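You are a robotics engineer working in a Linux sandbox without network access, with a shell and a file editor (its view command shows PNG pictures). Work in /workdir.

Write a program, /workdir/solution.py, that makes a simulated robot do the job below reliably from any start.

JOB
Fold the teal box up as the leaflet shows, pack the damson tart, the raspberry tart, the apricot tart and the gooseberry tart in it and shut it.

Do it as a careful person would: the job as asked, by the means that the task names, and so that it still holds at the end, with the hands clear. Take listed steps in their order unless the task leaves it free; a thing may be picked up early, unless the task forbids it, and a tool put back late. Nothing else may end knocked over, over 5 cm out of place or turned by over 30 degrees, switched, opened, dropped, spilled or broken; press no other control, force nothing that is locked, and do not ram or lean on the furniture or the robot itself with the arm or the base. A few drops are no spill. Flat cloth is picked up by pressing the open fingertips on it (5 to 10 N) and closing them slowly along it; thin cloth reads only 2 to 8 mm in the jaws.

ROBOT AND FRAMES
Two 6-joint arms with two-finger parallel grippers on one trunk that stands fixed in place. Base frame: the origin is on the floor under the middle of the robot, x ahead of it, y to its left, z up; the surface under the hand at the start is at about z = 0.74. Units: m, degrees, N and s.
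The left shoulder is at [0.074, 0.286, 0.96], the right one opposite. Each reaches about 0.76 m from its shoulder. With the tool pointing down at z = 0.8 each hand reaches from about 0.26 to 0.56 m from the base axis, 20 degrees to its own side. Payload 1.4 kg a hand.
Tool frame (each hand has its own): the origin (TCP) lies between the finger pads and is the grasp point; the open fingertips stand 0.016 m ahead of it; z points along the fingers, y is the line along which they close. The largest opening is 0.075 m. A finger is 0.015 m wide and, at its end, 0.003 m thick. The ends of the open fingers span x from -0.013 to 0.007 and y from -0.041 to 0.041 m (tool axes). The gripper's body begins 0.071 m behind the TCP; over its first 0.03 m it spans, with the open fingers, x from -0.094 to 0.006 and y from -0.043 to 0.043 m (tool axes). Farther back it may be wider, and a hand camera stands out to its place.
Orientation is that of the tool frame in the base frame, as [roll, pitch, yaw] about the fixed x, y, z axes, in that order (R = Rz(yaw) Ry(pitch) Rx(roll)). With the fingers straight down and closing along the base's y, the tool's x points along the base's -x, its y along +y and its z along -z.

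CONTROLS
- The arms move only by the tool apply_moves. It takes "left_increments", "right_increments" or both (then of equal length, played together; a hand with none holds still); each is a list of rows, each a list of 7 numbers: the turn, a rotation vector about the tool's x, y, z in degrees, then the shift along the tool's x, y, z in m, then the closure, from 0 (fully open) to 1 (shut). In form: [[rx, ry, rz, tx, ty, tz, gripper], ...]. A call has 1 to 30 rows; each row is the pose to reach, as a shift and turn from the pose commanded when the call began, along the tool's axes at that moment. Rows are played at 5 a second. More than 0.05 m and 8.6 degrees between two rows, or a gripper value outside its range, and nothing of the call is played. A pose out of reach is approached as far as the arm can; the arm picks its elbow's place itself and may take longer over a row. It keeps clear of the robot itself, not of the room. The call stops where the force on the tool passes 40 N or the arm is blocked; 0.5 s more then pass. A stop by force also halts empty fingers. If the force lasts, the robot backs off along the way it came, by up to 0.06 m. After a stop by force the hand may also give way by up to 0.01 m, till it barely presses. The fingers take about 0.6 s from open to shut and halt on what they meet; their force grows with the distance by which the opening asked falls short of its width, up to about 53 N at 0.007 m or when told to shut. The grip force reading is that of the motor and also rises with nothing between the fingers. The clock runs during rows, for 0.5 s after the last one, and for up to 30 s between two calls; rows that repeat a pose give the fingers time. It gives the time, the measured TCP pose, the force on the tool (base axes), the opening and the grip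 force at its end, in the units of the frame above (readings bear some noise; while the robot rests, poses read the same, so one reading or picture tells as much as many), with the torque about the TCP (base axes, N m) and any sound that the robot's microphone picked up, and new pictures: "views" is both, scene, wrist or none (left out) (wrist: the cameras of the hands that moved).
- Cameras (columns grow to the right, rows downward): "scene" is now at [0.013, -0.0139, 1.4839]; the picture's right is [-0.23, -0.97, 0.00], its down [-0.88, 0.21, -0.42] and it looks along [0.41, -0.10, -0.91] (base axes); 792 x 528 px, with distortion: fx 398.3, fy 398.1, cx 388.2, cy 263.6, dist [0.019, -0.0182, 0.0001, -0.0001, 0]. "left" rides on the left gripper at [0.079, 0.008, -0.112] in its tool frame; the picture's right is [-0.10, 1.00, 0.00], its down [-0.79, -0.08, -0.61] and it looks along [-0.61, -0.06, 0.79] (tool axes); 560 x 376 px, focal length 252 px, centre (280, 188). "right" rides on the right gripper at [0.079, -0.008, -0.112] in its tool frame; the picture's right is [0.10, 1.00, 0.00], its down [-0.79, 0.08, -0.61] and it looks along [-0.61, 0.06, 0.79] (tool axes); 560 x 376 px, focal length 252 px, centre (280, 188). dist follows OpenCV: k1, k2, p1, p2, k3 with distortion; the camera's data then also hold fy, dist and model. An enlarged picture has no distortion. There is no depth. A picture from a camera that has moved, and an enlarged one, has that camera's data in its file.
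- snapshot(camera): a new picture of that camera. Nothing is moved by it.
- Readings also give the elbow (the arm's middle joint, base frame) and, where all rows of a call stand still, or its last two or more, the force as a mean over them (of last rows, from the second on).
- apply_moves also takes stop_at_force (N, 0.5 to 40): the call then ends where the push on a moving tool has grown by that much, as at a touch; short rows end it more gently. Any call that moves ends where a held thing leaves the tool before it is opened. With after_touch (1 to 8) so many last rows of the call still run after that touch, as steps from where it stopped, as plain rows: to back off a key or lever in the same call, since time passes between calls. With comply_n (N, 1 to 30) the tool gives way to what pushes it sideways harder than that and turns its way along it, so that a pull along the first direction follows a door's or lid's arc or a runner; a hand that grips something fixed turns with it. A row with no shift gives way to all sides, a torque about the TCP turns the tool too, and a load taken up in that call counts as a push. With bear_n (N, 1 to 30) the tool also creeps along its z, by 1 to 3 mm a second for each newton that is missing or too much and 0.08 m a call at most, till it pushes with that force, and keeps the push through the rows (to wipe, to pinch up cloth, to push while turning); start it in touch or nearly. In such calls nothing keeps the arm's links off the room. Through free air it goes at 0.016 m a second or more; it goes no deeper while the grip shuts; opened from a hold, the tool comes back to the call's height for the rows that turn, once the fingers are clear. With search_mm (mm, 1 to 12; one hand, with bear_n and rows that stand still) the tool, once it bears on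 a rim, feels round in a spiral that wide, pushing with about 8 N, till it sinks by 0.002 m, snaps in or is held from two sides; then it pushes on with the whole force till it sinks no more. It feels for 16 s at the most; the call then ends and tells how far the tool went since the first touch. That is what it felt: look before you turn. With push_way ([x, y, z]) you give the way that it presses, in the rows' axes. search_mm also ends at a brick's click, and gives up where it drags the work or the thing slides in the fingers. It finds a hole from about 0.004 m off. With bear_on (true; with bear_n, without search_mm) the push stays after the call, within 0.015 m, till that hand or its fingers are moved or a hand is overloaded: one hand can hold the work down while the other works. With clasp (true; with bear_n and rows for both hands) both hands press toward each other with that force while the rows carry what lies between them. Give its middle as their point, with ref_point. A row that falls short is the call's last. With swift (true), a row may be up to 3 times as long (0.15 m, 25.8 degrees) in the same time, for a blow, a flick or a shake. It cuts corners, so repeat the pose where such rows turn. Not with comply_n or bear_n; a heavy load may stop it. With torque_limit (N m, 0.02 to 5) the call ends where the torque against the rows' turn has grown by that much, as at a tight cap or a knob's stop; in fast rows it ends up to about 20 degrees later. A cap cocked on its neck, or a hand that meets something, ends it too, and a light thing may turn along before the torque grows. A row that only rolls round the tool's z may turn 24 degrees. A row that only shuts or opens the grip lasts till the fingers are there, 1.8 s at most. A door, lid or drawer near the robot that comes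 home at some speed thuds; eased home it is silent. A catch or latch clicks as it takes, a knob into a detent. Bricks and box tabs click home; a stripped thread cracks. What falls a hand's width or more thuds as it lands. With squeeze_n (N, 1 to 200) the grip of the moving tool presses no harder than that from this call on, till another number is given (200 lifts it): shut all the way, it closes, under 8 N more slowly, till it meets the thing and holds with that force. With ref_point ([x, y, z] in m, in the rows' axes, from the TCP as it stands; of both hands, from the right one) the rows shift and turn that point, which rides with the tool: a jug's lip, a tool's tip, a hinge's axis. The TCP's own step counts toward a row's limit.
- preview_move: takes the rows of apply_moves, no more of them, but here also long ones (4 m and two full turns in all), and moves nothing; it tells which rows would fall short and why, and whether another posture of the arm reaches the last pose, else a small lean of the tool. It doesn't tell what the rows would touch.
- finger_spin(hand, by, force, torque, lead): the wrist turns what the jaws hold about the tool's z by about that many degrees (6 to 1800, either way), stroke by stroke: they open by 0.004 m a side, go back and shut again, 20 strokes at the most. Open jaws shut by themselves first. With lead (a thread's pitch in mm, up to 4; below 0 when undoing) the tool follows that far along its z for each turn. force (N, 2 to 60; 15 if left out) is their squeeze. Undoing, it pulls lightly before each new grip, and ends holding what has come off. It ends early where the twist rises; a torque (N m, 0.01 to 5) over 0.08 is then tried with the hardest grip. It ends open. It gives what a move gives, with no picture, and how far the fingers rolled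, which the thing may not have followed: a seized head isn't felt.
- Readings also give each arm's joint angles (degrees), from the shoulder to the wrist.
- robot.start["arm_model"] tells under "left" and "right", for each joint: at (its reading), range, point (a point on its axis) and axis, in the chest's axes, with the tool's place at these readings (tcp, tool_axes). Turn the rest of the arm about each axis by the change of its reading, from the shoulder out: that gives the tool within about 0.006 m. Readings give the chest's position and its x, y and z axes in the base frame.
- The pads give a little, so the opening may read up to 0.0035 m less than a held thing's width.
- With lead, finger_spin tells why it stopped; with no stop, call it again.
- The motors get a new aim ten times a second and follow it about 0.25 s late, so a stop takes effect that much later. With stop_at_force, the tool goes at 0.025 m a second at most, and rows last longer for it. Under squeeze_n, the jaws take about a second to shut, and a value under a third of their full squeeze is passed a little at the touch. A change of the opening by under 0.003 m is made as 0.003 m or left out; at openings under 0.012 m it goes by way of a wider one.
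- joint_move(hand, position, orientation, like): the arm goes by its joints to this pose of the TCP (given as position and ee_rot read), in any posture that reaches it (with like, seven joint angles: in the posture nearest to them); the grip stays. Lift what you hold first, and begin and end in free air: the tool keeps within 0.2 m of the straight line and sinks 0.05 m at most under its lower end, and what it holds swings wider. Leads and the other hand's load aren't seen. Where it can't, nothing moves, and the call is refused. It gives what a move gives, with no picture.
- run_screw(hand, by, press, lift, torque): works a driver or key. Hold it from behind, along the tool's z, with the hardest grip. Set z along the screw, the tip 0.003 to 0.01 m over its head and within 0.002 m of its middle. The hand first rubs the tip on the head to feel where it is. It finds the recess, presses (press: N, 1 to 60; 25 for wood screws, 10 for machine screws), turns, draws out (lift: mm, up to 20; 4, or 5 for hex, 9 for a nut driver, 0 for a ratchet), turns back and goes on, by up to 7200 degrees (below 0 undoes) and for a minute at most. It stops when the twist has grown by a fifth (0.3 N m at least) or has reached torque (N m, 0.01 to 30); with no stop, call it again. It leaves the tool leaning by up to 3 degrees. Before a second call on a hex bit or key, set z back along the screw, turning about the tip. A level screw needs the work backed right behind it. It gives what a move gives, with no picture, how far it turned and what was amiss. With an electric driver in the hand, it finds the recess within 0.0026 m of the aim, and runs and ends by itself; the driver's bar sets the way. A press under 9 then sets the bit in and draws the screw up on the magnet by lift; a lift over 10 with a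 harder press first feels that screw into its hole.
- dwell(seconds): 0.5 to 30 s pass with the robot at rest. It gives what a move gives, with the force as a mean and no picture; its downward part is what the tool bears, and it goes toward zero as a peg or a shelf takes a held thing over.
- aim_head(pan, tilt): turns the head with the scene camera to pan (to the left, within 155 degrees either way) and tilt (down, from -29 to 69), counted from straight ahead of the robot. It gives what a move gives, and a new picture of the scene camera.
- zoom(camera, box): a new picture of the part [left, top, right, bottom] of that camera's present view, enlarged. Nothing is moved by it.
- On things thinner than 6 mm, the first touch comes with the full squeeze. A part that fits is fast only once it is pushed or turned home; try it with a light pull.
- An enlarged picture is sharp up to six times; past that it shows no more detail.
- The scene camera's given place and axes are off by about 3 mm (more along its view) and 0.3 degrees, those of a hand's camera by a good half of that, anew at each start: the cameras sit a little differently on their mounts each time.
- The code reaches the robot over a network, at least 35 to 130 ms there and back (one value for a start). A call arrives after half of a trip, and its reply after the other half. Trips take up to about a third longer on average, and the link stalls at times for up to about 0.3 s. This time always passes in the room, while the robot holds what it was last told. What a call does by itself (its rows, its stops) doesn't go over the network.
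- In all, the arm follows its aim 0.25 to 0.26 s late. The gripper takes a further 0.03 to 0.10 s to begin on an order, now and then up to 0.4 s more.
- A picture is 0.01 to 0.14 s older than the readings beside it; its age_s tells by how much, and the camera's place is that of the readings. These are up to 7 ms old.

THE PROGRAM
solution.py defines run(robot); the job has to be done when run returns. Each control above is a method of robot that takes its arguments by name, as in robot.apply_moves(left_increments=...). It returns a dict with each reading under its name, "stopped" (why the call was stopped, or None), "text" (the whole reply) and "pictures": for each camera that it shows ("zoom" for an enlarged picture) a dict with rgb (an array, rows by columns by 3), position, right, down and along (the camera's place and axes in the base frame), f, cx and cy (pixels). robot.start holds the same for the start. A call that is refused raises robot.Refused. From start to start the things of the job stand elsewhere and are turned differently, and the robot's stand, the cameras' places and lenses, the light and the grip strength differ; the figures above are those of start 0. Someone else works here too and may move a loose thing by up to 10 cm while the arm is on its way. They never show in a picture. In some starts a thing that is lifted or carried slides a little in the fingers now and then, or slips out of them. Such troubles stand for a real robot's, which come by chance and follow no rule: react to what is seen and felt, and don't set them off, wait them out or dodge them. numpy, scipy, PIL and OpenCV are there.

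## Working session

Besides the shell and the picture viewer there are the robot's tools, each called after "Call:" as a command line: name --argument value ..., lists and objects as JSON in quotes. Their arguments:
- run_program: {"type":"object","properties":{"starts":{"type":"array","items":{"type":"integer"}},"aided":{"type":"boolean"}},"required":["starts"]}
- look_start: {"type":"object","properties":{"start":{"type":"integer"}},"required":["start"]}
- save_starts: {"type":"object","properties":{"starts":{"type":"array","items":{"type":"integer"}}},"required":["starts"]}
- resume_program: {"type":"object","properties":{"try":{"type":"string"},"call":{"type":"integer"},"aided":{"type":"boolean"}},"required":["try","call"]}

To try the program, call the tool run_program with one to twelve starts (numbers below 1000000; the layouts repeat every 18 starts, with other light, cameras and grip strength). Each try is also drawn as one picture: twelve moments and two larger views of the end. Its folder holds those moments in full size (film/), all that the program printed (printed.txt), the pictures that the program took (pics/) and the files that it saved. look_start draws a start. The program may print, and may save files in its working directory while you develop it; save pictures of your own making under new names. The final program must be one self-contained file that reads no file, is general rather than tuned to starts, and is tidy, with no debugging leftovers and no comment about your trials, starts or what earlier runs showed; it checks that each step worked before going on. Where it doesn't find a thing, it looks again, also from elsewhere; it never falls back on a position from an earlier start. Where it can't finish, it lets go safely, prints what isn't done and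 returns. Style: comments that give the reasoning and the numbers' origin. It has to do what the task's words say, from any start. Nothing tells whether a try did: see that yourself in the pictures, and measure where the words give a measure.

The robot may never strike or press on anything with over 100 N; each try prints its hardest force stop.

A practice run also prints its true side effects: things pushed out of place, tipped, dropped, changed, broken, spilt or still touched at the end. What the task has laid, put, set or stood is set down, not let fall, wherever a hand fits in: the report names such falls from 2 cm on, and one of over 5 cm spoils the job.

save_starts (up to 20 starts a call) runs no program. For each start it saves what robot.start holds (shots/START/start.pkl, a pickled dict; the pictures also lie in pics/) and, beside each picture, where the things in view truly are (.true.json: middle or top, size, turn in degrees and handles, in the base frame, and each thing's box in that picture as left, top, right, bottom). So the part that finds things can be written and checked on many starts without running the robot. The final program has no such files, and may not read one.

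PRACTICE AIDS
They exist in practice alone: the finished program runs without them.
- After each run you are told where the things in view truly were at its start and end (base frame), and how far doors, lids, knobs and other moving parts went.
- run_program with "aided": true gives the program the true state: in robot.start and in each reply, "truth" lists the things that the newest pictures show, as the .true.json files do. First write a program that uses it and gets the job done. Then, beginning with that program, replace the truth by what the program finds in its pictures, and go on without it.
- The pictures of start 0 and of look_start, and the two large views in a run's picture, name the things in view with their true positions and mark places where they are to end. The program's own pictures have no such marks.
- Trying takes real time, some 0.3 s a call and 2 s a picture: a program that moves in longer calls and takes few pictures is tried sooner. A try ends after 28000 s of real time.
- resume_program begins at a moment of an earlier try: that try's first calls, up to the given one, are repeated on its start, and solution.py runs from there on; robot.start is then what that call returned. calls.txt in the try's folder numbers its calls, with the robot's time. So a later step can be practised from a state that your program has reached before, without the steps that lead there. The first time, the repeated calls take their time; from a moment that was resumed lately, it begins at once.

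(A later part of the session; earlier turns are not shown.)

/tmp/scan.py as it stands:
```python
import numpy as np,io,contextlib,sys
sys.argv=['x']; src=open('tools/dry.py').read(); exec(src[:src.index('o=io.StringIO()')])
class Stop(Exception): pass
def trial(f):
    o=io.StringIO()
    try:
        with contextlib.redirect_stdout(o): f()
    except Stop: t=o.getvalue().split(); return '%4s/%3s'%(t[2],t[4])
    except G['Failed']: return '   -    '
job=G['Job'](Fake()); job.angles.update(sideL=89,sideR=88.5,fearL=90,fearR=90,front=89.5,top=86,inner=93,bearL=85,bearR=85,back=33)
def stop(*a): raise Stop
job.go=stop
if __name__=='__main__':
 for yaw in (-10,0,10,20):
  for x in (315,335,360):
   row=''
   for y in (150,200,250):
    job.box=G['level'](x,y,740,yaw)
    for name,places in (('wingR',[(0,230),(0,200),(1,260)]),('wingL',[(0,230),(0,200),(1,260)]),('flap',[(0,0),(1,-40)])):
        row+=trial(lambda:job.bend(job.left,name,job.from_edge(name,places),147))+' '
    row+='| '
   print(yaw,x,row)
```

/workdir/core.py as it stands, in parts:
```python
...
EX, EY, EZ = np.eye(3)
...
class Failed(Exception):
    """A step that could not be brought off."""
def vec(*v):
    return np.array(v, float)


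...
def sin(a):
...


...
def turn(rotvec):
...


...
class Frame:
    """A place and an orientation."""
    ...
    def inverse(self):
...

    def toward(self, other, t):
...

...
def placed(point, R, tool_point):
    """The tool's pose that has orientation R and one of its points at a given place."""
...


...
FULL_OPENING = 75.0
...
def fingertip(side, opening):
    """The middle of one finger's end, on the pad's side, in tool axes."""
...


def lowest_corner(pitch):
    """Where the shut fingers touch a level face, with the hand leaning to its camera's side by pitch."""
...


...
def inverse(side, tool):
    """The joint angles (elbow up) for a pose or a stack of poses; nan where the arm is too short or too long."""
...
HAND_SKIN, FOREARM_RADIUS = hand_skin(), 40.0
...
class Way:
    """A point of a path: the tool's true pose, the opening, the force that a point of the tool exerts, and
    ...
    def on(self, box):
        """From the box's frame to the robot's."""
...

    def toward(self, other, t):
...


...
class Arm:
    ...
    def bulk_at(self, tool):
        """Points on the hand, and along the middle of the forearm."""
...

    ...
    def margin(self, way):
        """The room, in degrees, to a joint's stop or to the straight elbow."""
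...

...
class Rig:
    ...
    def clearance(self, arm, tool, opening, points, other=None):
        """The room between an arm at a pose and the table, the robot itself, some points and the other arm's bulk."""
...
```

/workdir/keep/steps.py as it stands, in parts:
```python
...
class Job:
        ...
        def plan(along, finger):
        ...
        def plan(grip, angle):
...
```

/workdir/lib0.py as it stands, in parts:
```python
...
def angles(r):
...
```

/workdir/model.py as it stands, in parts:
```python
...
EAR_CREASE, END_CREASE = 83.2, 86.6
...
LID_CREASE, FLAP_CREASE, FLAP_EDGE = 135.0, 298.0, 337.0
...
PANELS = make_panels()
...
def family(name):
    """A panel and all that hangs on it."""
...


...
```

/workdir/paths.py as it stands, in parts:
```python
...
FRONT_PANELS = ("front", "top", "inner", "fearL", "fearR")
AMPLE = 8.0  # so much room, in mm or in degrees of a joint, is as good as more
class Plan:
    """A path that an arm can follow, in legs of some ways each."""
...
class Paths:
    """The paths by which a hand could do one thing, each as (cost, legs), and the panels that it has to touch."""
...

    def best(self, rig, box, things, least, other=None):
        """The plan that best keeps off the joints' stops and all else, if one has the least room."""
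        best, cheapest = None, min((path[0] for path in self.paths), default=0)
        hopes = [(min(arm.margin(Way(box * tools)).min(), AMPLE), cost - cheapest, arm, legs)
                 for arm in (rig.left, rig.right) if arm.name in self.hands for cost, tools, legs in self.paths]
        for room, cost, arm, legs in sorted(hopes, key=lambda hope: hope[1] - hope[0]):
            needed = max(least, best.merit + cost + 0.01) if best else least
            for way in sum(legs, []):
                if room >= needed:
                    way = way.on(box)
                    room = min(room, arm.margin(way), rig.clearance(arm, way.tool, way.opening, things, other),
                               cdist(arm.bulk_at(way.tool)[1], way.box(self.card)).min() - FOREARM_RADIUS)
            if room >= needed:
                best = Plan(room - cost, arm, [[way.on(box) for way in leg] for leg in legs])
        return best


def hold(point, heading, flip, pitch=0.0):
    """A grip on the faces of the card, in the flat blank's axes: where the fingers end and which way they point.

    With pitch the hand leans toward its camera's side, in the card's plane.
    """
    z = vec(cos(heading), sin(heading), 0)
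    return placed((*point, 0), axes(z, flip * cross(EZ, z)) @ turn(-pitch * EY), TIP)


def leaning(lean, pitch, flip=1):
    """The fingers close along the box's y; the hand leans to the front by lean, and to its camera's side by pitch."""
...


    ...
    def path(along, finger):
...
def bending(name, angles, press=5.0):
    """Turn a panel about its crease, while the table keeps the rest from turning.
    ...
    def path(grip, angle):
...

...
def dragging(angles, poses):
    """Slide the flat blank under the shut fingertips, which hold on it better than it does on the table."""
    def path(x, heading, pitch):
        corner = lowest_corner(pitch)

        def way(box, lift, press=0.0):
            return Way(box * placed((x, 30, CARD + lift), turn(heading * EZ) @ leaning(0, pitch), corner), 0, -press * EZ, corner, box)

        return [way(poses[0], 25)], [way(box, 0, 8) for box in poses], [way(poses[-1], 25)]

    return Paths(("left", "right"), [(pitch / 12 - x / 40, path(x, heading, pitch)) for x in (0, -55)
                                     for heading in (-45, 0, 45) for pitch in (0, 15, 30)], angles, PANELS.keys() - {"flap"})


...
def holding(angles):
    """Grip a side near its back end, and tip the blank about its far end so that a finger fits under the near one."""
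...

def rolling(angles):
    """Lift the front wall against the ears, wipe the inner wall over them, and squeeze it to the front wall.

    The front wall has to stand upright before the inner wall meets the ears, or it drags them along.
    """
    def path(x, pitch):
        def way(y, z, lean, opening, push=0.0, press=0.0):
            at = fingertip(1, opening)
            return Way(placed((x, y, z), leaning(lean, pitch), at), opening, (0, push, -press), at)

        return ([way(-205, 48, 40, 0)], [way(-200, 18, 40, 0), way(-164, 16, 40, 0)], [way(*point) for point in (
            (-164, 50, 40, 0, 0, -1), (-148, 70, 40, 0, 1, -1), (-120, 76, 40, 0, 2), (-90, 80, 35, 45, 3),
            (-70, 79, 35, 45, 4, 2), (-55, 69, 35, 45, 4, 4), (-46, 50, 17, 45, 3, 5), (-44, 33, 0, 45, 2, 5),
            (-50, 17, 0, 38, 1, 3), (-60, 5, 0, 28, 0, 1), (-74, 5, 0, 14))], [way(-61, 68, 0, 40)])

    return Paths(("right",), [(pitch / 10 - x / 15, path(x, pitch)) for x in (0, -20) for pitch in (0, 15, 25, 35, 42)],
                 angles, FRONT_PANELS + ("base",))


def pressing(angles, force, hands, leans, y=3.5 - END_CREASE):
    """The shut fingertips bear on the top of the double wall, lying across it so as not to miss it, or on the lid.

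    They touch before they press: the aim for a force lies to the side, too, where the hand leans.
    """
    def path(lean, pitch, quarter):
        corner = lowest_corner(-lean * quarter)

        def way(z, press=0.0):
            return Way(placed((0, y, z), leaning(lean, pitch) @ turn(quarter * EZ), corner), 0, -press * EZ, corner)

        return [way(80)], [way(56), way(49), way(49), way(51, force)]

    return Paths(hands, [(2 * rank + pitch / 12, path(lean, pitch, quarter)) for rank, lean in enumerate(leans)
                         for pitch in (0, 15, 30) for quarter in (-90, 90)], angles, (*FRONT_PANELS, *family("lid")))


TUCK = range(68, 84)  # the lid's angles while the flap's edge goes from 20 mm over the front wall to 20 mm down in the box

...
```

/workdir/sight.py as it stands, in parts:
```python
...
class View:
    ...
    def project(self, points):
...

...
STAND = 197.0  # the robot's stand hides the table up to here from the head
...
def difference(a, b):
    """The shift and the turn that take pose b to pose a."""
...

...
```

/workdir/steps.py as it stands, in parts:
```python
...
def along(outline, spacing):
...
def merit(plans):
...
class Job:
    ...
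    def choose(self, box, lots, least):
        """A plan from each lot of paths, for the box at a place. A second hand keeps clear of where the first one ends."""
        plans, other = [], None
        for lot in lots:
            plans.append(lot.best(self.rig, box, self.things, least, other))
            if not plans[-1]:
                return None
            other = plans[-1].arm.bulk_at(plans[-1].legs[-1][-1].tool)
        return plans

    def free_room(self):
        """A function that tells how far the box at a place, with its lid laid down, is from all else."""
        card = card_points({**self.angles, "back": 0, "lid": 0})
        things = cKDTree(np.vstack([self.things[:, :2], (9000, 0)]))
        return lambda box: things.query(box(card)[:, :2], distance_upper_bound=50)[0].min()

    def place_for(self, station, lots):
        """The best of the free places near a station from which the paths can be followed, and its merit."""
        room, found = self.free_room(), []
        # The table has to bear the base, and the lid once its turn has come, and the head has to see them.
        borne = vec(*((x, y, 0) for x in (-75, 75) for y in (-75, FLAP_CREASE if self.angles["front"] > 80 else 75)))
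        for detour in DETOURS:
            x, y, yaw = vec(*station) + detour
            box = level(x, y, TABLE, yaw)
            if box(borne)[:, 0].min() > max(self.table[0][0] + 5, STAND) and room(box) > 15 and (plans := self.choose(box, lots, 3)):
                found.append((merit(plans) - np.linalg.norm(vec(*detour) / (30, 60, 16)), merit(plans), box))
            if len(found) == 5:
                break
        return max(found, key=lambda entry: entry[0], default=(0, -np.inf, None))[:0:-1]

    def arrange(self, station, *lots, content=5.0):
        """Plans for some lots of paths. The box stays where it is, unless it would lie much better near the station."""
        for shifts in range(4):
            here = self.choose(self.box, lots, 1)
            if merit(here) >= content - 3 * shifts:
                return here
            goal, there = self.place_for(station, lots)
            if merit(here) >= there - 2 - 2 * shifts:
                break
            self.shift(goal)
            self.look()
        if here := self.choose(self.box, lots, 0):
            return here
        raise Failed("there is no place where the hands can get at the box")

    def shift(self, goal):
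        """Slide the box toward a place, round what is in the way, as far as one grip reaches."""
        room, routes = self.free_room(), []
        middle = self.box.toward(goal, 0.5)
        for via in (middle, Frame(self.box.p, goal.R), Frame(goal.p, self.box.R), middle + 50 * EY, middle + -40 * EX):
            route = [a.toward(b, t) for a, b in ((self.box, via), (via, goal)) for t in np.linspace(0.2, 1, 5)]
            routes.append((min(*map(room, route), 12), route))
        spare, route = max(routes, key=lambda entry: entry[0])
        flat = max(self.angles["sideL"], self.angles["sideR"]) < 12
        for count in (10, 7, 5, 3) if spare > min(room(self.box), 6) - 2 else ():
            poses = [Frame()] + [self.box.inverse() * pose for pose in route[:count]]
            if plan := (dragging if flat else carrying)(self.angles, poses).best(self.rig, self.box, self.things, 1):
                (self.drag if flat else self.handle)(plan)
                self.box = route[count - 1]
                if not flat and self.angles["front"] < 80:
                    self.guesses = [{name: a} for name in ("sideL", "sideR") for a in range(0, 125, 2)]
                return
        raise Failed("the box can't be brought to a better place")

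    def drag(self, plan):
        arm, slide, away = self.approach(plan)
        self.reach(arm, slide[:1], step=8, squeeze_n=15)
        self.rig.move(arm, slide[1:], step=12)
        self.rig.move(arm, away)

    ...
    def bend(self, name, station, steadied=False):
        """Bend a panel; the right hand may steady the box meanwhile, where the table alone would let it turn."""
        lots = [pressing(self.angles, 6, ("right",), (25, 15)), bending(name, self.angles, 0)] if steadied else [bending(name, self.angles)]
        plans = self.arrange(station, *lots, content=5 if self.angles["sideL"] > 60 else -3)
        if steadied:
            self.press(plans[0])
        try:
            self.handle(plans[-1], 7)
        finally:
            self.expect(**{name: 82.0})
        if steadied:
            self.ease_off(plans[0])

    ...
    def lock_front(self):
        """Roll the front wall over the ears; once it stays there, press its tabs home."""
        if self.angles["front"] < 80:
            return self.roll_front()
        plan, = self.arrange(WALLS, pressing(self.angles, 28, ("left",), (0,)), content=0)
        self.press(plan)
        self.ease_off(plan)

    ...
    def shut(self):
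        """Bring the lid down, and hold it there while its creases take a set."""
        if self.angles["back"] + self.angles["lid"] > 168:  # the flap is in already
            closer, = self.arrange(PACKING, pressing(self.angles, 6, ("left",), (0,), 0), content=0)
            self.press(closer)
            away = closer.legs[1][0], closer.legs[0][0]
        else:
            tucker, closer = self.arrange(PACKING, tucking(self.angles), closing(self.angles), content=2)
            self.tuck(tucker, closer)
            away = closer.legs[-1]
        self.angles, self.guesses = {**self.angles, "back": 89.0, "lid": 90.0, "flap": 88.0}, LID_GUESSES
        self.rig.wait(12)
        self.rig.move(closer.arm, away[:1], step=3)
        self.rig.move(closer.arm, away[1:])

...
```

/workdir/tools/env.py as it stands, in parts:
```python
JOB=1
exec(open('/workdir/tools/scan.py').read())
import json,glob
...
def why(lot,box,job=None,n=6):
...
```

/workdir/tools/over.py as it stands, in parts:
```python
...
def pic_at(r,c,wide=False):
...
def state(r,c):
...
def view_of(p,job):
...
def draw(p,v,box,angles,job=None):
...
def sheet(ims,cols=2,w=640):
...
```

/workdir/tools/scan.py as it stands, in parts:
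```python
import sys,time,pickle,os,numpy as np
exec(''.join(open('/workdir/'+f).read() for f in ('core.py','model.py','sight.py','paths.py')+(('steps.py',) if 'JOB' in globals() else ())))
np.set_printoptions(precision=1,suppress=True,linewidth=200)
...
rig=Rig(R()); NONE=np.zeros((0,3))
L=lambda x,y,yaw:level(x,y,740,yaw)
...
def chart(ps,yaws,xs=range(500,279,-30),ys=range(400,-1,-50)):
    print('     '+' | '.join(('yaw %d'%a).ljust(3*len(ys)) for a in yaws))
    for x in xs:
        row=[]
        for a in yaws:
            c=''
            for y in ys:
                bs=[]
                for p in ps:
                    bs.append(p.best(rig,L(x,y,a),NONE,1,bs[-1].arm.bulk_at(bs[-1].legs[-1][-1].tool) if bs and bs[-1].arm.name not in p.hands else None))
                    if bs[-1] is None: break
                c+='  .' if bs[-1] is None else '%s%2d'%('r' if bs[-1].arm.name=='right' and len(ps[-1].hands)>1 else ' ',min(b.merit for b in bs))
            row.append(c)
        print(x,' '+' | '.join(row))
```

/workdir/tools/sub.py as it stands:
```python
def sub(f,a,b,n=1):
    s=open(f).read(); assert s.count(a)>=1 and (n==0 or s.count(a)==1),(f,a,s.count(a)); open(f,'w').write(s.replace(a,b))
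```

View /tmp/a.png

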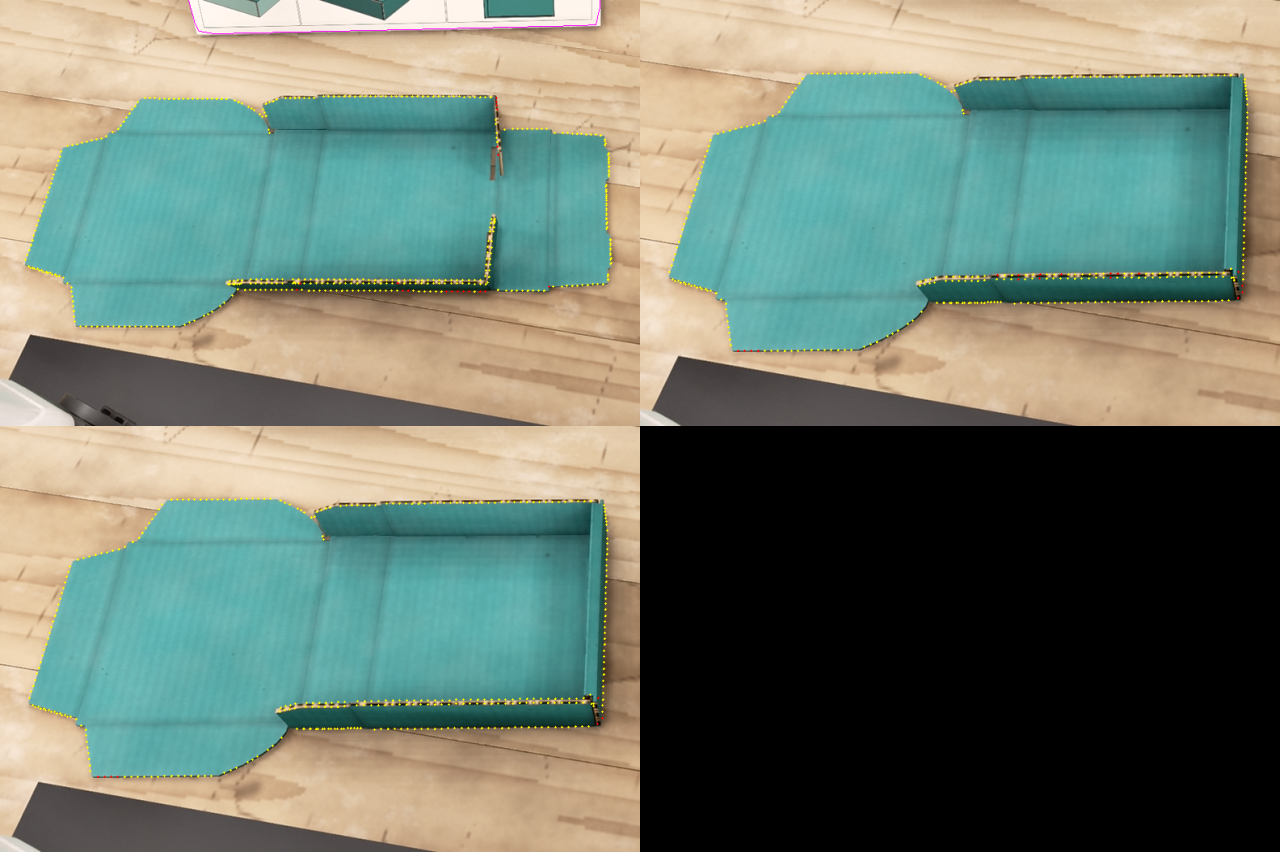

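```bash
cd /workdir && cat > /tmp/t.py <<'E'
LIB=1
exec(open('tools/over.py').read())
ims=[]
for r,c in (('074_start8',623),('074_start8',653),('074_start0',325),('074_start3',350),('074_start12',642),('074_start10',132)):
    job=state(r,c); p=pic_at(r,c,True); v=view_of(p,job); im=draw(p,v,job.box,job.angles,job)
    for t in job.tarts.values(): cv2.circle(im,tuple(np.int32(v.project(t+15*EZ))),2,(255,0,0),-1)
    c0=np.int32(v.project(job.boards[0].mean(0))); print(im.shape,job.table, cv2.minAreaRect(np.float32(job.boards[0][:,:2])))
    ims.append(cv2.resize(im[max(c0[1]-80,0):c0[1]+80,c0[0]-120:c0[0]+120],None,fx=3,fy=3,interpolation=cv2.INTER_CUBIC))
sheet(ims,3,420)
E
python3 /tmp/t.py
```

```text
(524, 792, 3) [array([ 212., -536.,  732.]), array([736., 860., 748.])] ((589.4249267578125, -309.1845703125), (187.102783203125, 171.37986755371094), 58.392494201660156)
(524, 792, 3) [array([ 212., -536.,  732.]), array([736., 860., 748.])] ((598.4970703125, -292.68951416015625), (220.5979766845703, 175.71841430664062), 60.80251693725586)
(524, 792, 3) [array([ 120., -536.,  732.]), array([736., 860., 748.])] ((386.92303466796875, -277.38458251953125), (165.30064392089844, 187.4886474609375), 33.690067291259766)
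(524, 792, 3) [array([ 268., -440.,  732.]), array([736., 960., 748.])] ((511.2000427246094, -88.40003967285156), (162.78573608398438, 182.46311950683594), 26.56505012512207)
(524, 792, 3) [array([ 224., -388.,  732.]), array([ 736., 1004.,  748.])] ((382.9644775390625, -43.50254821777344), (163.90147399902344, 189.26412963867188), 30.65066909790039)
(524, 792, 3) [array([ 132., -440.,  732.]), array([736., 960., 748.])] ((418.60003662109375, -152.20001220703125), (185.9419403076172, 166.96826171875), 71.56505584716797)
```

View /tmp/a.png

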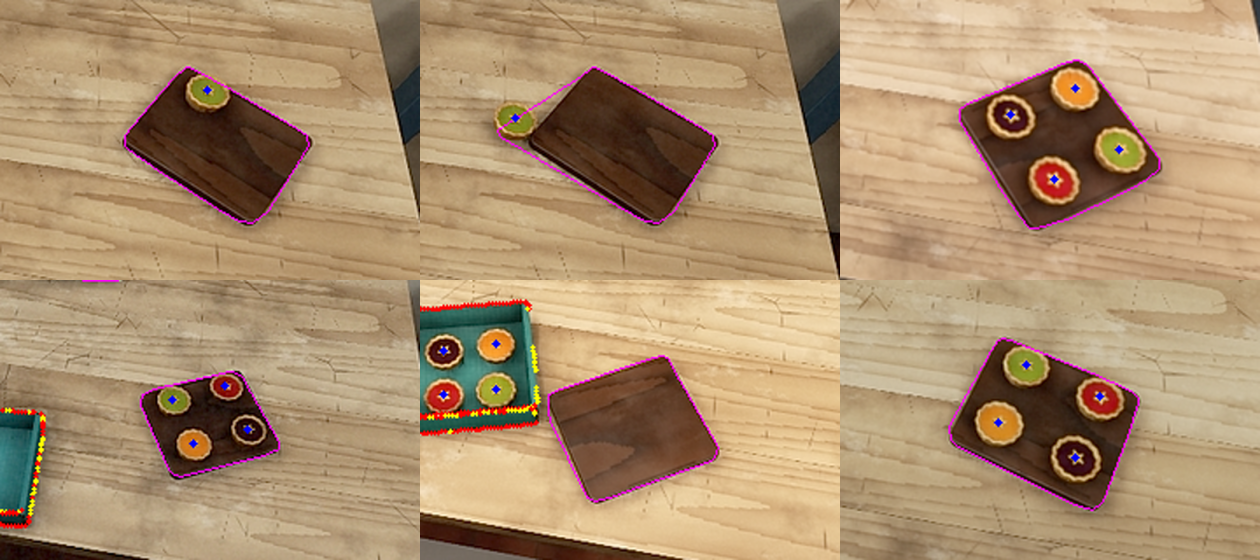

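```bash
cd /workdir && cp paths.py keep/paths_074.py && cp steps.py keep/steps_074.py && python3 - <<'E'
exec(open('tools/sub.py').read())
s=open('paths.py').read()
a=s.index('    def best(self, rig, box, things, least, other=None):\n        """The plan that best keeps'); b=s.index('def hold(point')
s=s[:a]+'''    def plans(self, rig, box, things, least, other=None):
        """The plans that have the least room, first those that best keep off the joints' stops and all else."""
        def room_for(arm, ways, room):
            for way in ways:
                if room >= least:
                    room = min(room, arm.margin(way), rig.clearance(arm, way.tool, way.opening, things, other),
                               cdist(arm.bulk_at(way.tool)[1], way.box(self.card)).min() - FOREARM_RADIUS)
            return room

        found, cheapest = [], min((path[0] for path in self.paths), default=0)
        hopes = [(min(arm.margin(Way(box * tools)).min(), AMPLE), cost - cheapest, arm, legs)
                 for arm in (rig.left, rig.right) if arm.name in self.hands for cost, tools, legs in self.paths]
        for room, cost, arm, legs in sorted((hope for hope in hopes if hope[0] >= least), key=lambda hope: hope[1] - hope[0]):
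            while found and found[-1].merit >= room - cost:
                yield found.pop()
            legs = [[way.on(box) for way in leg] for leg in legs]
            if (room := room_for(arm, sum(legs, []), room)) >= least:
                found = sorted([Plan(room - cost, arm, legs)] + found, key=lambda plan: plan.merit)
        yield from found[::-1]


'''+s[b:]
open('paths.py','w').write(s)
sub('paths.py','''    def best(self, rig, box, things, least, other=None):
        """The plan for the first tart''','''    def plans(self, rig, box, things, least):
        """The plan for the first tart''')
sub('paths.py','''            else:
                return None
        return Plan(min(plan''','''            else:
                return
        yield Plan(min(plan''')
sub('steps.py','''        plans, other = [], None
        for lot in lots:
            plans.append(lot.best(self.rig, box, self.things, least, other))
            if not plans[-1]:
                return None
            other = plans[-1].arm.bulk_at(plans[-1].legs[-1][-1].tool)
        return plans
''','''        def plans(lot, *other):
            return lot.plans(self.rig, box, self.things, least, *other)

        alone, best = list(itertools.islice(plans(lots[-1]), 1)), []
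        if len(lots) == 1 or not alone:
            return alone
        for first in plans(lots[0]):
            if merit([first] + alone) <= merit(best):
                break
            if second := next(plans(lots[1], first.arm.bulk_at(first.legs[-1][-1].tool)), None):
                best = max(best, [first, second], key=merit)
        return best
''')
sub('steps.py','''"""A plan from each lot of paths, for the box at a place. A second hand keeps clear of where the first one ends."""''','''"""The best plan from a lot of paths, for the box at a place, or from each of two lots for two hands at once."""''')
sub('tools/scan.py','''p.best(rig,L(x,y,a),NONE,1,bs[-1].arm.bulk_at(bs[-1].legs[-1][-1].tool) if bs and bs[-1].arm.name not in p.hands else None))''','''next(p.plans(rig,L(x,y,a),NONE,1,bs[-1].arm.bulk_at(bs[-1].legs[-1][-1].tool) if bs and bs[-1].arm.name not in p.hands else None),None))''')
E
cat > /tmp/t.py <<'E'
LIB=1
exec(open('tools/over.py').read())
job=state('074_start3',350)
A=job.angles; print({k:round(v) for k,v in A.items()})
for name in ('bearR','bearL'):
    lots=[pressing(A,6,("right",),(25,15)),bending(name,A,0)]
    job.things=NONE
    yaws=(-10,0,10,20,30,40); ys=range(320,99,-40)
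    print('     '+' | '.join(('yaw %d'%a).ljust(3*len(ys)) for a in yaws)); t=time.time()
    for x in range(490,309,-20):
        print(x,' '+' | '.join(''.join('%3d'%merit(p) if (p:=job.choose(L(x,y,a),lots,1)) else '  .' for y in ys) for a in yaws))
    print(time.time()-t); A=dict(A,bearR=88)
E
python3 /tmp/t.py
```

```text
{'base': 0, 'front': 90, 'top': 86, 'inner': 93, 'back': 0, 'lid': 0, 'flap': 0, 'sideR': 89, 'fearR': 90, 'bearR': 0, 'wingR': 0, 'sideL': 89, 'fearL': 90, 'bearL': 0, 'wingL': 0}
     yaw -10            | yaw 0              | yaw 10             | yaw 20             | yaw 30             | yaw 40            
490    .  .  .  .  .  . |   .  .  .  .  .  . |   .  .  .  .  .  3 |   .  .  .  0  3  5 |   .  .  3  5  5  5 |   .  .  .  .  4  5
470    .  .  .  .  .  . |   .  .  .  .  .  . |   .  .  .  .  0  2 |   .  .  .  3  3  5 |   .  .  5  5  5  5 |   .  .  .  3  5  5
450    .  .  .  .  .  . |   .  .  .  .  .  . |   .  .  .  0  0  1 |   .  .  2  3  3  5 |   .  3  5  5  5  5 |   .  .  1  5  5  5
430    .  .  .  .  .  . |   .  .  .  .  .  . |   .  .  .  .  0  0 |   .  .  0  3  3  4 |   0  2  4  5  5  5 |   .  .  5  5  5  5
410    .  .  .  .  .  . |   .  .  .  .  .  . |   .  .  .  .  0  0 |   .  .  .  2  3  3 |   .  0  3  5  5  5 |   .  5  5  5  5  5
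390    .  .  .  .  .  . |   .  .  .  .  .  . |   .  .  .  .  0  0 |   .  .  .  1  3  3 |   .  0  3  5  5  5 |   .  5  5  5  5  5
370    .  .  .  .  .  . |   .  .  .  .  .  . |   .  .  .  .  .  0 |   .  .  0  0  3  3 |   .  3  3  3  5  5 |   5  5  5  5  5  4
350    .  .  .  .  .  . |   .  .  .  .  .  . |   .  .  .  .  .  0 |   .  .  0  0  1  3 |   .  3  3  3  5  5 |   4  5  5  5  5  4
330    .  .  .  .  .  . |   .  .  .  .  .  . |   .  .  .  .  .  0 |   .  .  0  0  0  3 |   .  1  3  3  4  5 |   3  5  5  5  5  3
310    .  .  .  .  .  . |   .  .  .  .  .  . |   .  .  .  .  .  . |   .  .  .  0  0  2 |   .  0  3  3  3  5 |   1  4  5  5  5  2
29.205384492874146
     yaw -10            | yaw 0              | yaw 10             | yaw 20             | yaw 30             | yaw 40            
490    .  .  .  .  .  3 |   .  .  .  .  .  . |   .  .  .  .  .  . |   .  .  .  .  .  . |   .  .  .  .  .  . |   .  .  .  .  .  .
470    .  .  .  .  3  3 |   .  .  .  .  .  3 |   .  .  .  .  2  . |   .  .  .  .  .  . |   .  .  .  .  .  . |   .  .  .  .  .  .
450    .  .  .  1  3  3 |   .  .  .  .  3  3 |   .  .  .  1  1  . |   .  .  2  .  .  . |   .  .  .  .  .  . |   .  .  .  .  .  .
430    .  .  .  3  3  3 |   .  .  .  .  3  3 |   .  .  .  .  0  . |   .  .  0  .  .  . |   .  .  .  .  .  . |   .  .  .  .  .  .
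410    .  .  .  3  3  3 |   .  .  .  3  3  3 |   .  .  .  .  0  . |   .  .  .  .  .  . |   .  .  .  .  .  . |   .  .  .  .  .  .
390    .  .  3  3  3  3 |   .  .  .  3  3  3 |   .  .  .  3 -1  . |   .  .  .  .  .  . |   .  .  .  .  .  . |   .  .  .  .  .  .
370    .  .  3  3  3  3 |   .  .  3  3  3  2 |   .  .  .  .  .  . |   .  .  .  .  .  . |   .  .  .  .  .  . |   .  .  .  .  .  .
350    .  1  1  1  1  1 |   .  .  .  .  .  . |   .  .  .  .  .  . |   .  .  .  .  .  . |   .  .  .  .  .  . |   .  .  .  .  .  .
330    .  .  .  .  .  . |   .  .  .  .  .  . |   .  .  .  .  .  . |   .  .  .  .  .  . |   .  .  .  .  .  . |   .  .  .  .  .  .
310    .  .  .  .  .  . |   .  .  .  .  .  . |   .  .  .  .  .  . |   .  .  .  .  .  . |   .  .  .  .  .  . |   .  .  .  .  .  .
16.090890645980835
```

```bash
cd /workdir && cat > /tmp/t.py <<'E'
LIB=1
exec(open('tools/over.py').read())
A=TRAY
yaws=(-10,0,10,20,30,40); ys=range(320,99,-40); xs=range(490,309,-40)
chart([pressing(A,6,("right",),(25,15))],yaws,xs,ys)
chart([bending('bearR',A,0)],yaws,xs,ys)
why(bending('bearR',A,0),L(370,240,10))
A=dict(A,bearR=88)
chart([bending('bearL',A,0)],yaws,xs,ys)
why(bending('bearL',A,0),L(370,240,10))
why(bending('bearL',A,0),L(420,240,25))
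E
python3 /tmp/t.py
```

```text
     yaw -10            | yaw 0              | yaw 10             | yaw 20             | yaw 30             | yaw 40            
490    .  .  5  6  6  8 |   .  .  5  6  6  7 |   .  .  5  5  6  8 |   .  .  5  5  6  6 |   .  .  5  5  5  5 |   .  .  .  2  5  5
450    .  .  6  7  8  8 |   .  3  5  6  8  8 |   .  5  5  6  6  8 |   .  3  5  6  6  8 |   .  2  5  5  6  6 |   .  .  5  5  5  6
410    .  5  6  8  8  8 |   .  5  6  8  8  8 |   .  5  6  6  8  8 |   .  5  6  8  8  8 |  -2  5  6  6  6  8 |   .  5  5  5  6  6
370    .  6  8  8  8  8 |   3  6  8  8  8  8 |   5  6  6  8  8  8 |   5  5  6  6  8  8 |   5  5  6  6  8  8 |   3  5  6  6  6  7
330    0  8  8  8  8  8 |   5  6  8  8  8  8 |   5  6  8  8  8  8 |   5  6  6  8  8  8 |   5  6  8  8  8  8 |   5  6  6  6  8  8
     yaw -10            | yaw 0              | yaw 10             | yaw 20             | yaw 30             | yaw 40            
490    .  .  .  .  .  . |   . -1  1  1  0  . |   3  5  5  5  5  5 |   5  5  5  5  5  5 |   5  5  5  5  5  5 |   5  5  5  5  5  5
450    5  5  5  5  5  5 |   5  5  5  5  5  5 |   5  5  5  5  5  5 |   5  5  5  5  5  5 |   5  5  5  5  5  5 |   5  5  5  5  5  5
410    5  5  5  5  5  5 |   5  5  5  5  5  5 |   5  5  5  5  5  5 |   5  5  5  5  5  5 |   5  5  5  5  5  5 |   5  5  5  5  5  5
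370    4  5  5  5  5  5 |   5  5  5  5  5  5 |   5  5  5  5  5  5 |   5  5  5  5  5  5 |   5  5  5  5  5  5 |   5  5  5  5  5  5
330    2  5  5  5  5  5 |   5  5  5  5  5  5 |   5  5  5  5  5  5 |   5  5  5  5  5  5 |   5  5  5  5  5  5 |   5  5  5  5  5  4
33.0 2.2 left joint 33.0 0 [ -5.  34. 101.  47.  90. -85.] clear 54.6 1 fore 114.2
-60.2 0.0 left joint -60.2 15 [  -5.   19.  120.   43.   90. -178.] clear 54.6 1 fore 118.9
-60.5 3.3 left joint -60.5 15 [  -5.   34.   98.   65.   90. -179.] clear 52.0 1 fore 120.3
     yaw -10            | yaw 0              | yaw 10             | yaw 20             | yaw 30             | yaw 40            
490    8  8  8  8  8  8 |   8  8  8  8  8  8 |   8  8  8  8  8  8 |   8  8  8  8  3  . |   8  8  4  .  .  . |   5  .  .  .  .  .
450    8  8  8  8  8  8 |   8  8  8  8  8  8 |   8  8  8  8  8  8 |   8  8  8  8  3  . |   8  8  5  .  .  . |   8  .  .  .  .  .
410    8  8  8  8  8  8 |   8  8  8  8  8  8 |   8  8  8  8  8  8 |   8  8  8  8  2  . |   8  8  7  .  .  . |   5  1  .  .  .  .
370    8  8  8  8  8  8 |   8  8  8  8  8  8 |   8  8  8  8  8  6 |   8  5  5  5  .  . |   .  .  .  .  .  . |   .  .  .  .  .  .
330    8  8  8  8  8  8 |   6  6  6  6  6  6 |   6  6  .  .  .  . |   1  .  .  .  .  . |   .  .  .  .  .  . |   .  .  .  .  .  .
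21.7 0.0 left joint 27.5 1 [-22.   9. 148.  24.  90.  78.] clear 21.7 7 fore 120.3
-4.6 2.8 left joint 23.3 0 [ -5.  -1. 144.  39. 105.  95.] clear -4.6 14 fore 122.5
-57.2 1.8 left joint -57.2 13 [ -2.   8. 149.  23.  90. 175.] clear 30.6 9 fore 116.9
14.9 0.0 left joint 14.9 0 [-12.   2. 142.  36.  90. 103.] clear 43.2 0 fore 119.6
-0.0 2.8 left joint -0.0 0 [  2.   7. 135.  45. 104. 118.] clear 22.1 8 fore 121.9
-60.7 1.8 left joint -60.7 12 [   5.   15.  140.   25.   90. -179.] clear 54.5 1 fore 116.3
```

```bash
cd /workdir && cat > /tmp/t.py <<'E'
LIB=1
exec(open('tools/over.py').read())
A=TRAY
for name in ('bearR','bearL'):
  lot=bending(name,A,0)
  for box in (L(370,240,10),L(380,260,15)):
    pl=next(lot.plans(rig,box,NONE,1)); W=sum(pl.legs,[])
    print(name,box.p)
    for x in (-50,0,50):
      for quarter in (-90,90):
        row=[]
        for lean in (15,25,35,45):
          for pitch in (0,15,30):
            corner=lowest_corner(-lean*quarter)
            w=Way(placed((x,3.5-END_CREASE,51),leaning(lean,pitch)@turn(quarter*EZ),corner),0).on(box)
            m=float(rig.right.margin(w))
            if m<1: row.append('   .'); continue
            o=rig.right.bulk_at(w.tool)
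            row.append('%4d'%min(rig.clearance(rig.left,v.tool,v.opening,NONE,o) for v in W))
          row.append(' |')
        print('%4d %4d'%(x,quarter),''.join(row))
  A=dict(A,bearR=88)
E
python3 /tmp/t.py
```

```text
bearR [370. 240. 740.]
 -50  -90  -24  -9   8 | -13   4  19 |   1  18  32 |  17  32  44 |
 -50   90    .   .   . |   .   .   . |   .   .   . |   .   .   . |
   0  -90    . -29 -26 | -24 -19 -11 | -13  -4   4 |   6  14  21 |
   0   90    .   .   . |   .   .   . |   .   .   . |   .   .   . |
  50  -90    .   . -28 |   . -27 -28 |   . -14 -12 |   2   2   4 |
  50   90    .   .   . |   .   .   . |   .   .   . |   .   .   . |
bearR [380. 260. 740.]
 -50  -90    .  -9   8 | -13   4  19 |   1  18  32 |  17  32  44 |
 -50   90    .   .   . |   .   .   . |   .   .   . |   .   .   . |
   0  -90    .   . -26 |   . -19 -11 | -13  -4   4 |   6  14  21 |
   0   90    .   .   . |   .   .   . |   .   .   . |   .   .   . |
  50  -90    .   . -28 |   .   . -28 |   . -14 -12 |   .   2   4 |
  50   90    .   .   . |   .   .   . |   .   .   . |   .   .   . |
bearL [370. 240. 740.]
 -50  -90  -40 -36 -33 | -22 -22 -22 |  -7  -7  -2 |   8   6   8 |
 -50   90    .   .   . |   .   .   . |   .   .   . |   .   .   . |
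   0  -90    . -42 -39 | -18 -26 -29 |   0 -12 -15 |  15   1  -2 |
   0   90    .   .   . |   .   .   . |   .   .   . |   .   .   . |
  50  -90    .   . -39 |   . -14 -27 |   .   1 -14 |  21  16   0 |
  50   90    .   .   . |   .   .   . |   .   .   . |   .   .   . |
bearL [380. 260. 740.]
 -50  -90    . -36 -33 | -22 -22 -22 |  -7  -7  -2 |   8   6   8 |
 -50   90    .   .   . |   .   .   . |   .   .   . |   .   .   . |
   0  -90    .   . -39 |   . -26 -29 |   0 -12 -15 |  15   1  -2 |
   0   90    .   .   . |   .   .   . |   .   .   . |   .   .   . |
  50  -90    .   . -39 |   .   . -27 |   .   1 -14 |   .  16   0 |
  50   90    .   .   . |   .   .   . |   .   .   . |   .   .   . |
```

```bash
cd /workdir && python3 - <<'E'
exec(open('tools/sub.py').read())
s=open('paths.py').read()
a=s.index('def pressing('); b=s.index('TUCK = range')
s=s[:a]+'''def pressing(angles, force, hand, y=3.5 - END_CREASE):
    """The shut fingertips bear on the top of the double wall, lying across it so as not to miss it, or on the lid.

    They touch before they press: the aim for a force lies to the side, too, where the hand leans.
    """
    def path(x, lean, pitch, quarter):
        corner = lowest_corner(-lean * quarter)

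        def way(z, press=0.0):
            return Way(placed((x, y - lean / 35, z), leaning(lean, pitch) @ turn(quarter * EZ), corner), 0, -press * EZ, corner)

        return [way(80)], [way(56), way(49), way(49), way(51, force)]

    # The right hand leans to the front, out of the left one's way.
    places = itertools.product((0, -45, 45), (25, 35, 43)) if hand == "right" else [(0, 0)]
    return Paths((hand,), [(lean / 8 + abs(x) / 90 + pitch / 15, path(x, lean, pitch, quarter)) for x, lean in places
                           for pitch in (0, 15, 30) for quarter in (-90, 90)], angles, (*FRONT_PANELS, *family("lid")))


'''+s[b:]
open('paths.py','w').write(s)
sub('steps.py','pressing(self.angles, 6, ("right",), (25, 15))','pressing(self.angles, 6, "right")')
sub('steps.py','pressing(self.angles, 28, ("left",), (0,))','pressing(self.angles, 28, "left")')
sub('steps.py','pressing(self.angles, 6, ("left",), (0,), 0)','pressing(self.angles, 6, "left", 0)')
sub('paths.py','''                                     for heading in (-45, 0, 45) for pitch in (0, 15, 30)], angles, PANELS.keys() - {"flap"})''',
'''                                     for heading in (-45, 0, 45) for pitch in (0, 15, 30)], angles, ["base", "back"])''')
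sub('paths.py','Slide the flat blank under the shut fingertips','Slide the blank under the shut fingertips')
sub('steps.py','''        # The table has to bear the base, and the lid once its turn has come, and the head has to see them.
        borne = vec(*((x, y, 0) for x in (-75, 75) for y in (-75, FLAP_CREASE if self.angles["front"] > 80 else 75)))
''','')
sub('steps.py','''            if box(borne)[:, 0].min() > max(self.table[0][0] + 5, STAND) and room(box) > 15 and (plans := self.choose(box, lots, 3)):''',
'''            if self.footing(box) > 5 and room(box) > 15 and (plans := self.choose(box, lots, 3)):''')
sub('steps.py','''    def free_room(self):''','''    def footing(self, box):
        """How well the table bears the base, and the lid once its turn has come, where the head sees them."""
        borne = [(x, y, 0) for x in (-75, 75) for y in (-75, FLAP_CREASE if self.angles["bearL"] > 60 else 75)]
        return box(borne)[:, 0].min() - max(self.table[0][0], STAND - 5)

    def free_room(self):''')
sub('steps.py','''            here = self.choose(self.box, lots, 1)
            if merit(here) >= content - 3 * shifts:
                return here
            goal, there = self.place_for(station, lots)
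            if merit(here) >= there - 2 - 2 * shifts:
                break
''','''            here = self.footing(self.box) > -15 and self.choose(self.box, lots, 1)
            if merit(here) >= content - 3 * shifts:
                return here
            goal, there = self.place_for(station, lots)
            if merit(here) >= there - 2 - 2 * shifts or here and np.abs(difference(goal, self.box) * (1, 1, 1, 3, 3, 3)).max() < 7:
                break
''')
s=open('steps.py').read()
a=s.index('    def shift(self, goal):'); b=s.index('    def drag(self')
s=s[:a]+'''    def shift(self, goal):
        """Slide the box toward a place, round what is in the way, as far as one grip reaches.

        Where no wall can be gripped it is dragged under a fingertip, which can't turn it.
        """
        room, means = self.free_room(), [(dragging, self.drag, Frame(goal.p, self.box.R))] * (self.angles["front"] < 80)
        if max(self.angles["sideL"], self.angles["sideR"]) > 12:
            means.insert(0, (carrying, self.handle, goal))
        for count, (paths, slide, end) in itertools.product((10, 7, 5, 3), means):
            middle = self.box.toward(end, 0.5)
            routes = [[a.toward(b, t) for a, b in ((self.box, via), (via, end)) for t in np.linspace(0.2, 1, 5)]
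                      for via in (middle, Frame(self.box.p, end.R), Frame(end.p, self.box.R), middle + 50 * EY, middle + -40 * EX)]
            route = max(routes, key=lambda route: min(*map(room, route), 12))[:count]
            if min(map(room, route)) > min(room(self.box), 6) - 2 and (paths is carrying or np.linalg.norm(route[-1].p - self.box.p) > 25):
                if plans := self.choose(self.box, [paths(self.angles, [Frame()] + [self.box.inverse() * pose for pose in route])], 1):
                    if self.angles["front"] < 80:
                        self.guesses = [{name: a} for name in ("sideL", "sideR") for a in range(0, 125, 2)]
                    slide(*plans)
                    self.box = route[-1]
                    return
        raise Failed("the box can't be brought to a better place")

'''+s[b:]
open('steps.py','w').write(s)
E
cat > /tmp/t.py <<'E'
LIB=1
exec(open('tools/over.py').read())
job=state('074_start3',350)
A=job.angles
for name in ('bearR','bearL'):
    lots=[pressing(A,6,"right"),bending(name,A,0)]
    job.things=NONE
    yaws=(-10,0,10,20,30); ys=range(320,139,-40)
    print('     '+' | '.join(('yaw %d'%a).ljust(3*len(ys)) for a in yaws)); t=time.time()
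    for x in range(450,329,-30):
        print(x,' '+' | '.join(''.join('%3d'%merit(p) if (p:=job.choose(L(x,y,a),lots,1)) else '  .' for y in ys) for a in yaws))
    print(time.time()-t); A=dict(A,bearR=88)
E
python3 /tmp/t.py; ls tools
```

```text
     yaw -10         | yaw 0           | yaw 10          | yaw 20          | yaw 30         
450    4  5  5  5  5 |   4  5  5  5  5 |   4  5  5  5  5 |   4  5  5  5  5 |   4  5  5  5  5
420    5  5  5  5  5 |   5  5  5  5  5 |   5  5  5  5  5 |   5  5  5  5  5 |   5  5  5  5  5
390    5  5  5  5  5 |   5  5  5  5  5 |   5  5  5  5  5 |   5  5  5  5  5 |   5  5  5  5  5
360    5  5  5  5  5 |   5  5  5  5  5 |   5  5  5  5  5 |   5  5  5  5  5 |   5  5  5  5  5
330    4  5  5  5  5 |   5  5  5  5  5 |   5  5  5  5  5 |   5  5  5  5  5 |   5  5  5  5  5
15.967797040939331
     yaw -10         | yaw 0           | yaw 10          | yaw 20          | yaw 30         
450    4  5  5  5  6 |   4  5  5  5  5 |   4  4  5  5  5 |   3  4  5  5  1 |   3  3  4  .  .
420    5  5  5  6  6 |   5  5  5  5  6 |   4  5  5  5  5 |   4  4  5  5  . |   3  3  4  .  .
390    5  5  6  6  6 |   5  5  5  6  6 |   5  5  5  5  6 |   3  5  5  6  . |   1  1  1  .  .
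360    5  6  6  6  6 |   5  5  6  6  6 |   5  5  5  6  6 |   3  .  .  .  . |   .  .  .  .  .
330    5  6  6  6  6 |   5  6  6  6  6 |   5  5  .  .  . |   .  .  .  .  . |   .  .  .  .  .
11.158133506774902
build.sh
cal.py
crop.py
dry.py
env.py
env0.pkl
fingerfit0.py
flat.py
last.sh
mont.py
off.py
over.py
p.sh
rect.py
scan.py
sub.py
util.py
```

```bash
cd /workdir && python3 - <<'E'
exec(open('tools/sub.py').read())
s=open('paths.py').read()
a=s.index('def rolling('); b=s.index('def pressing(')
s=s[:a]+'''def rolling(angles):
    """Lift the front wall against the ears, wipe the inner wall over them, squeeze it to the front wall and draw it down.

    The front wall has to stand upright before the inner wall meets the ears, or it drags them along.
    """
    def path(x, pitch):
        def way(y, z, lean, opening, push=0.0, press=0.0):
            at = fingertip(1, opening)
            return Way(placed((x, y, z), leaning(lean, pitch), at), opening, (0, push, -press), at)

        low = 9 + 6 * sin(pitch)
        # The jaws leave wide open and go high, so that they miss a wall that springs up again.
        seat = [way(-79, low, 0, 9), way(-79, low - 3, 0, 9, 0, 24)], [way(-46, z, 0, FULL_OPENING) for z in (low, 100)]
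        if angles["front"] > 80:
            return [way(-63, 80, 0, 40)], [way(-63, low, 0, 40)], [way(-75, low, 0, 14)], *seat
        return ([way(-205, 48, 40, 0)], [way(-200, 18, 40, 0), way(-164, 16, 40, 0)], [way(*point) for point in (
            (-164, 50, 40, 0, 0, -1), (-148, 70, 40, 0, 1, -1), (-120, 76, 40, 0, 2), (-90, 80, 35, 45, 3),
            (-70, 79, 35, 45, 4, 2), (-55, 69, 35, 45, 4, 4), (-46, 50, 17, 45, 3, 5), (-44, 33, 0, 45, 2, 5),
            (-50, 19, 0, 38, 1, 3), (-60, low, 0, 28, 0, 1), (-74, low, 0, 14))], *seat)

    return Paths(("right",), [(pitch / 10 - x / 15, path(x, pitch)) for x in (0, -20) for pitch in (0, 15, 25, 35, 42)],
                 angles, FRONT_PANELS + ("base",))


'''+s[b:]
open('paths.py','w').write(s)
E
cat > /tmp/t.py <<'E'
LIB=1
exec(open('tools/over.py').read())
job=state('074_start3',350); job.things=NONE
for A in (EARS,TRAY):
    lots=[holding(A),rolling(A)]
    yaws=(-10,0,10,20,30); ys=range(320,139,-40)
    print('     '+' | '.join(('yaw %d'%a).ljust(3*len(ys)) for a in yaws)); t=time.time()
    for x in range(450,299,-30):
        print(x,' '+' | '.join(''.join('%3d'%merit(p) if (p:=job.choose(L(x,y,a),lots,1)) else '  .' for y in ys) for a in yaws))
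    print(time.time()-t)
why(rolling(EARS),L(360,240,10),n=10)
why(rolling(EARS),L(360,280,10),n=4)
E
python3 /tmp/t.py
```

```text
     yaw -10         | yaw 0           | yaw 10          | yaw 20          | yaw 30         
450    .  .  .  3  4 |   .  . -2  3  4 |   .  .  2  4  4 |   .  .  3  4  4 |   .  .  2  3  4
420    .  .  .  4  5 |   .  .  2  4  5 |   .  .  3  4  5 |   .  1  3  4  5 |   .  2  3  4  5
390    .  .  .  4  6 |   .  .  3  5  6 |   .  1  4  5  5 |   .  2  4  5  5 |   .  3  4  4  5
360    .  .  .  .  6 |   .  .  4  5  6 |   .  2  4  5  6 |   .  3  4  5  6 |   0  3  4  5  5
330    .  .  .  .  . |   .  .  .  6  7 |   .  .  5  6  6 |   .  3  4  5  6 |   0  4  4  5  6
300    .  .  .  .  . |   .  .  .  2  7 |   .  .  .  .  7 |   .  .  .  6  6 |   .  .  5  6  6
4.695120811462402
     yaw -10         | yaw 0           | yaw 10          | yaw 20          | yaw 30         
450    .  .  .  3  4 |   .  .  0  4  4 |   .  .  2  4  4 |   .  .  3  4  4 |   .  .  2  3  4
420    .  .  .  4  5 |   .  .  3  4  5 |   . -3  3  4  5 |   .  1  3  4  5 |   .  2  3  4  5
390    .  .  0  4  6 |   .  .  3  5  6 |   .  2  4  5  5 |   .  2  4  5  5 |   .  3  4  4  5
360    .  .  .  5  6 |   .  .  4  5  6 |   .  3  4  5  6 |  -4  3  4  5  6 |   0  3  4  5  5
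330    .  .  .  2  8 |   .  .  .  6  7 |   .  .  5  6  6 |   .  4  4  5  6 |   2  4  4  5  6
300    .  .  .  7  7 |   .  .  .  2  7 |   .  .  .  .  7 |   .  .  .  6  6 |  -2  3  5  6  6
2.6644649505615234
17.1 4.2 right joint 21.5 10 [ 64.  59.  69.  27. 120.  46.] clear 17.1 2 fore 85.1
16.5 3.5 right joint 16.5 10 [ 62.  62.  59.  37. 114.  47.] clear 24.6 10 fore 95.6
10.4 3.8 right joint 10.4 17 [ 60.  58.  47.  59. 108.  47.] clear 18.9 10 fore 105.9
4.9 4.8 right joint 19.5 10 [ 64.  59.  65.  35. 115.  49.] clear 4.9 10 fore 94.2
4.8 2.5 right joint 4.8 17 [ 58.  64.  35.  64. 108.  46.] clear 30.0 2 fore 111.5
-1.9 5.5 right joint 23.9 10 [ 66.  56.  74.  25. 120.  48.] clear -1.9 10 fore 87.0
-90 0.0 right reach 9
-90 1.5 right reach 10
-90 1.3333333333333333 right reach 9
-90 2.833333333333333 right reach 10
10.4 4.2 right joint 10.4 10 [ 66.  70.  46.  39. 120.  48.] clear 17.1 2 fore 85.1
4.9 4.8 right joint 6.8 10 [ 66.  72.  39.  49. 115.  51.] clear 4.9 10 fore 94.2
-0.6 3.5 right joint -0.6 10 [ 64.  79.  25.  55. 115.  49.] clear 23.6 11 fore 95.6
-1.9 5.5 right joint 13.8 10 [ 68.  66.  53.  36. 121.  50.] clear -1.9 10 fore 87.0
```

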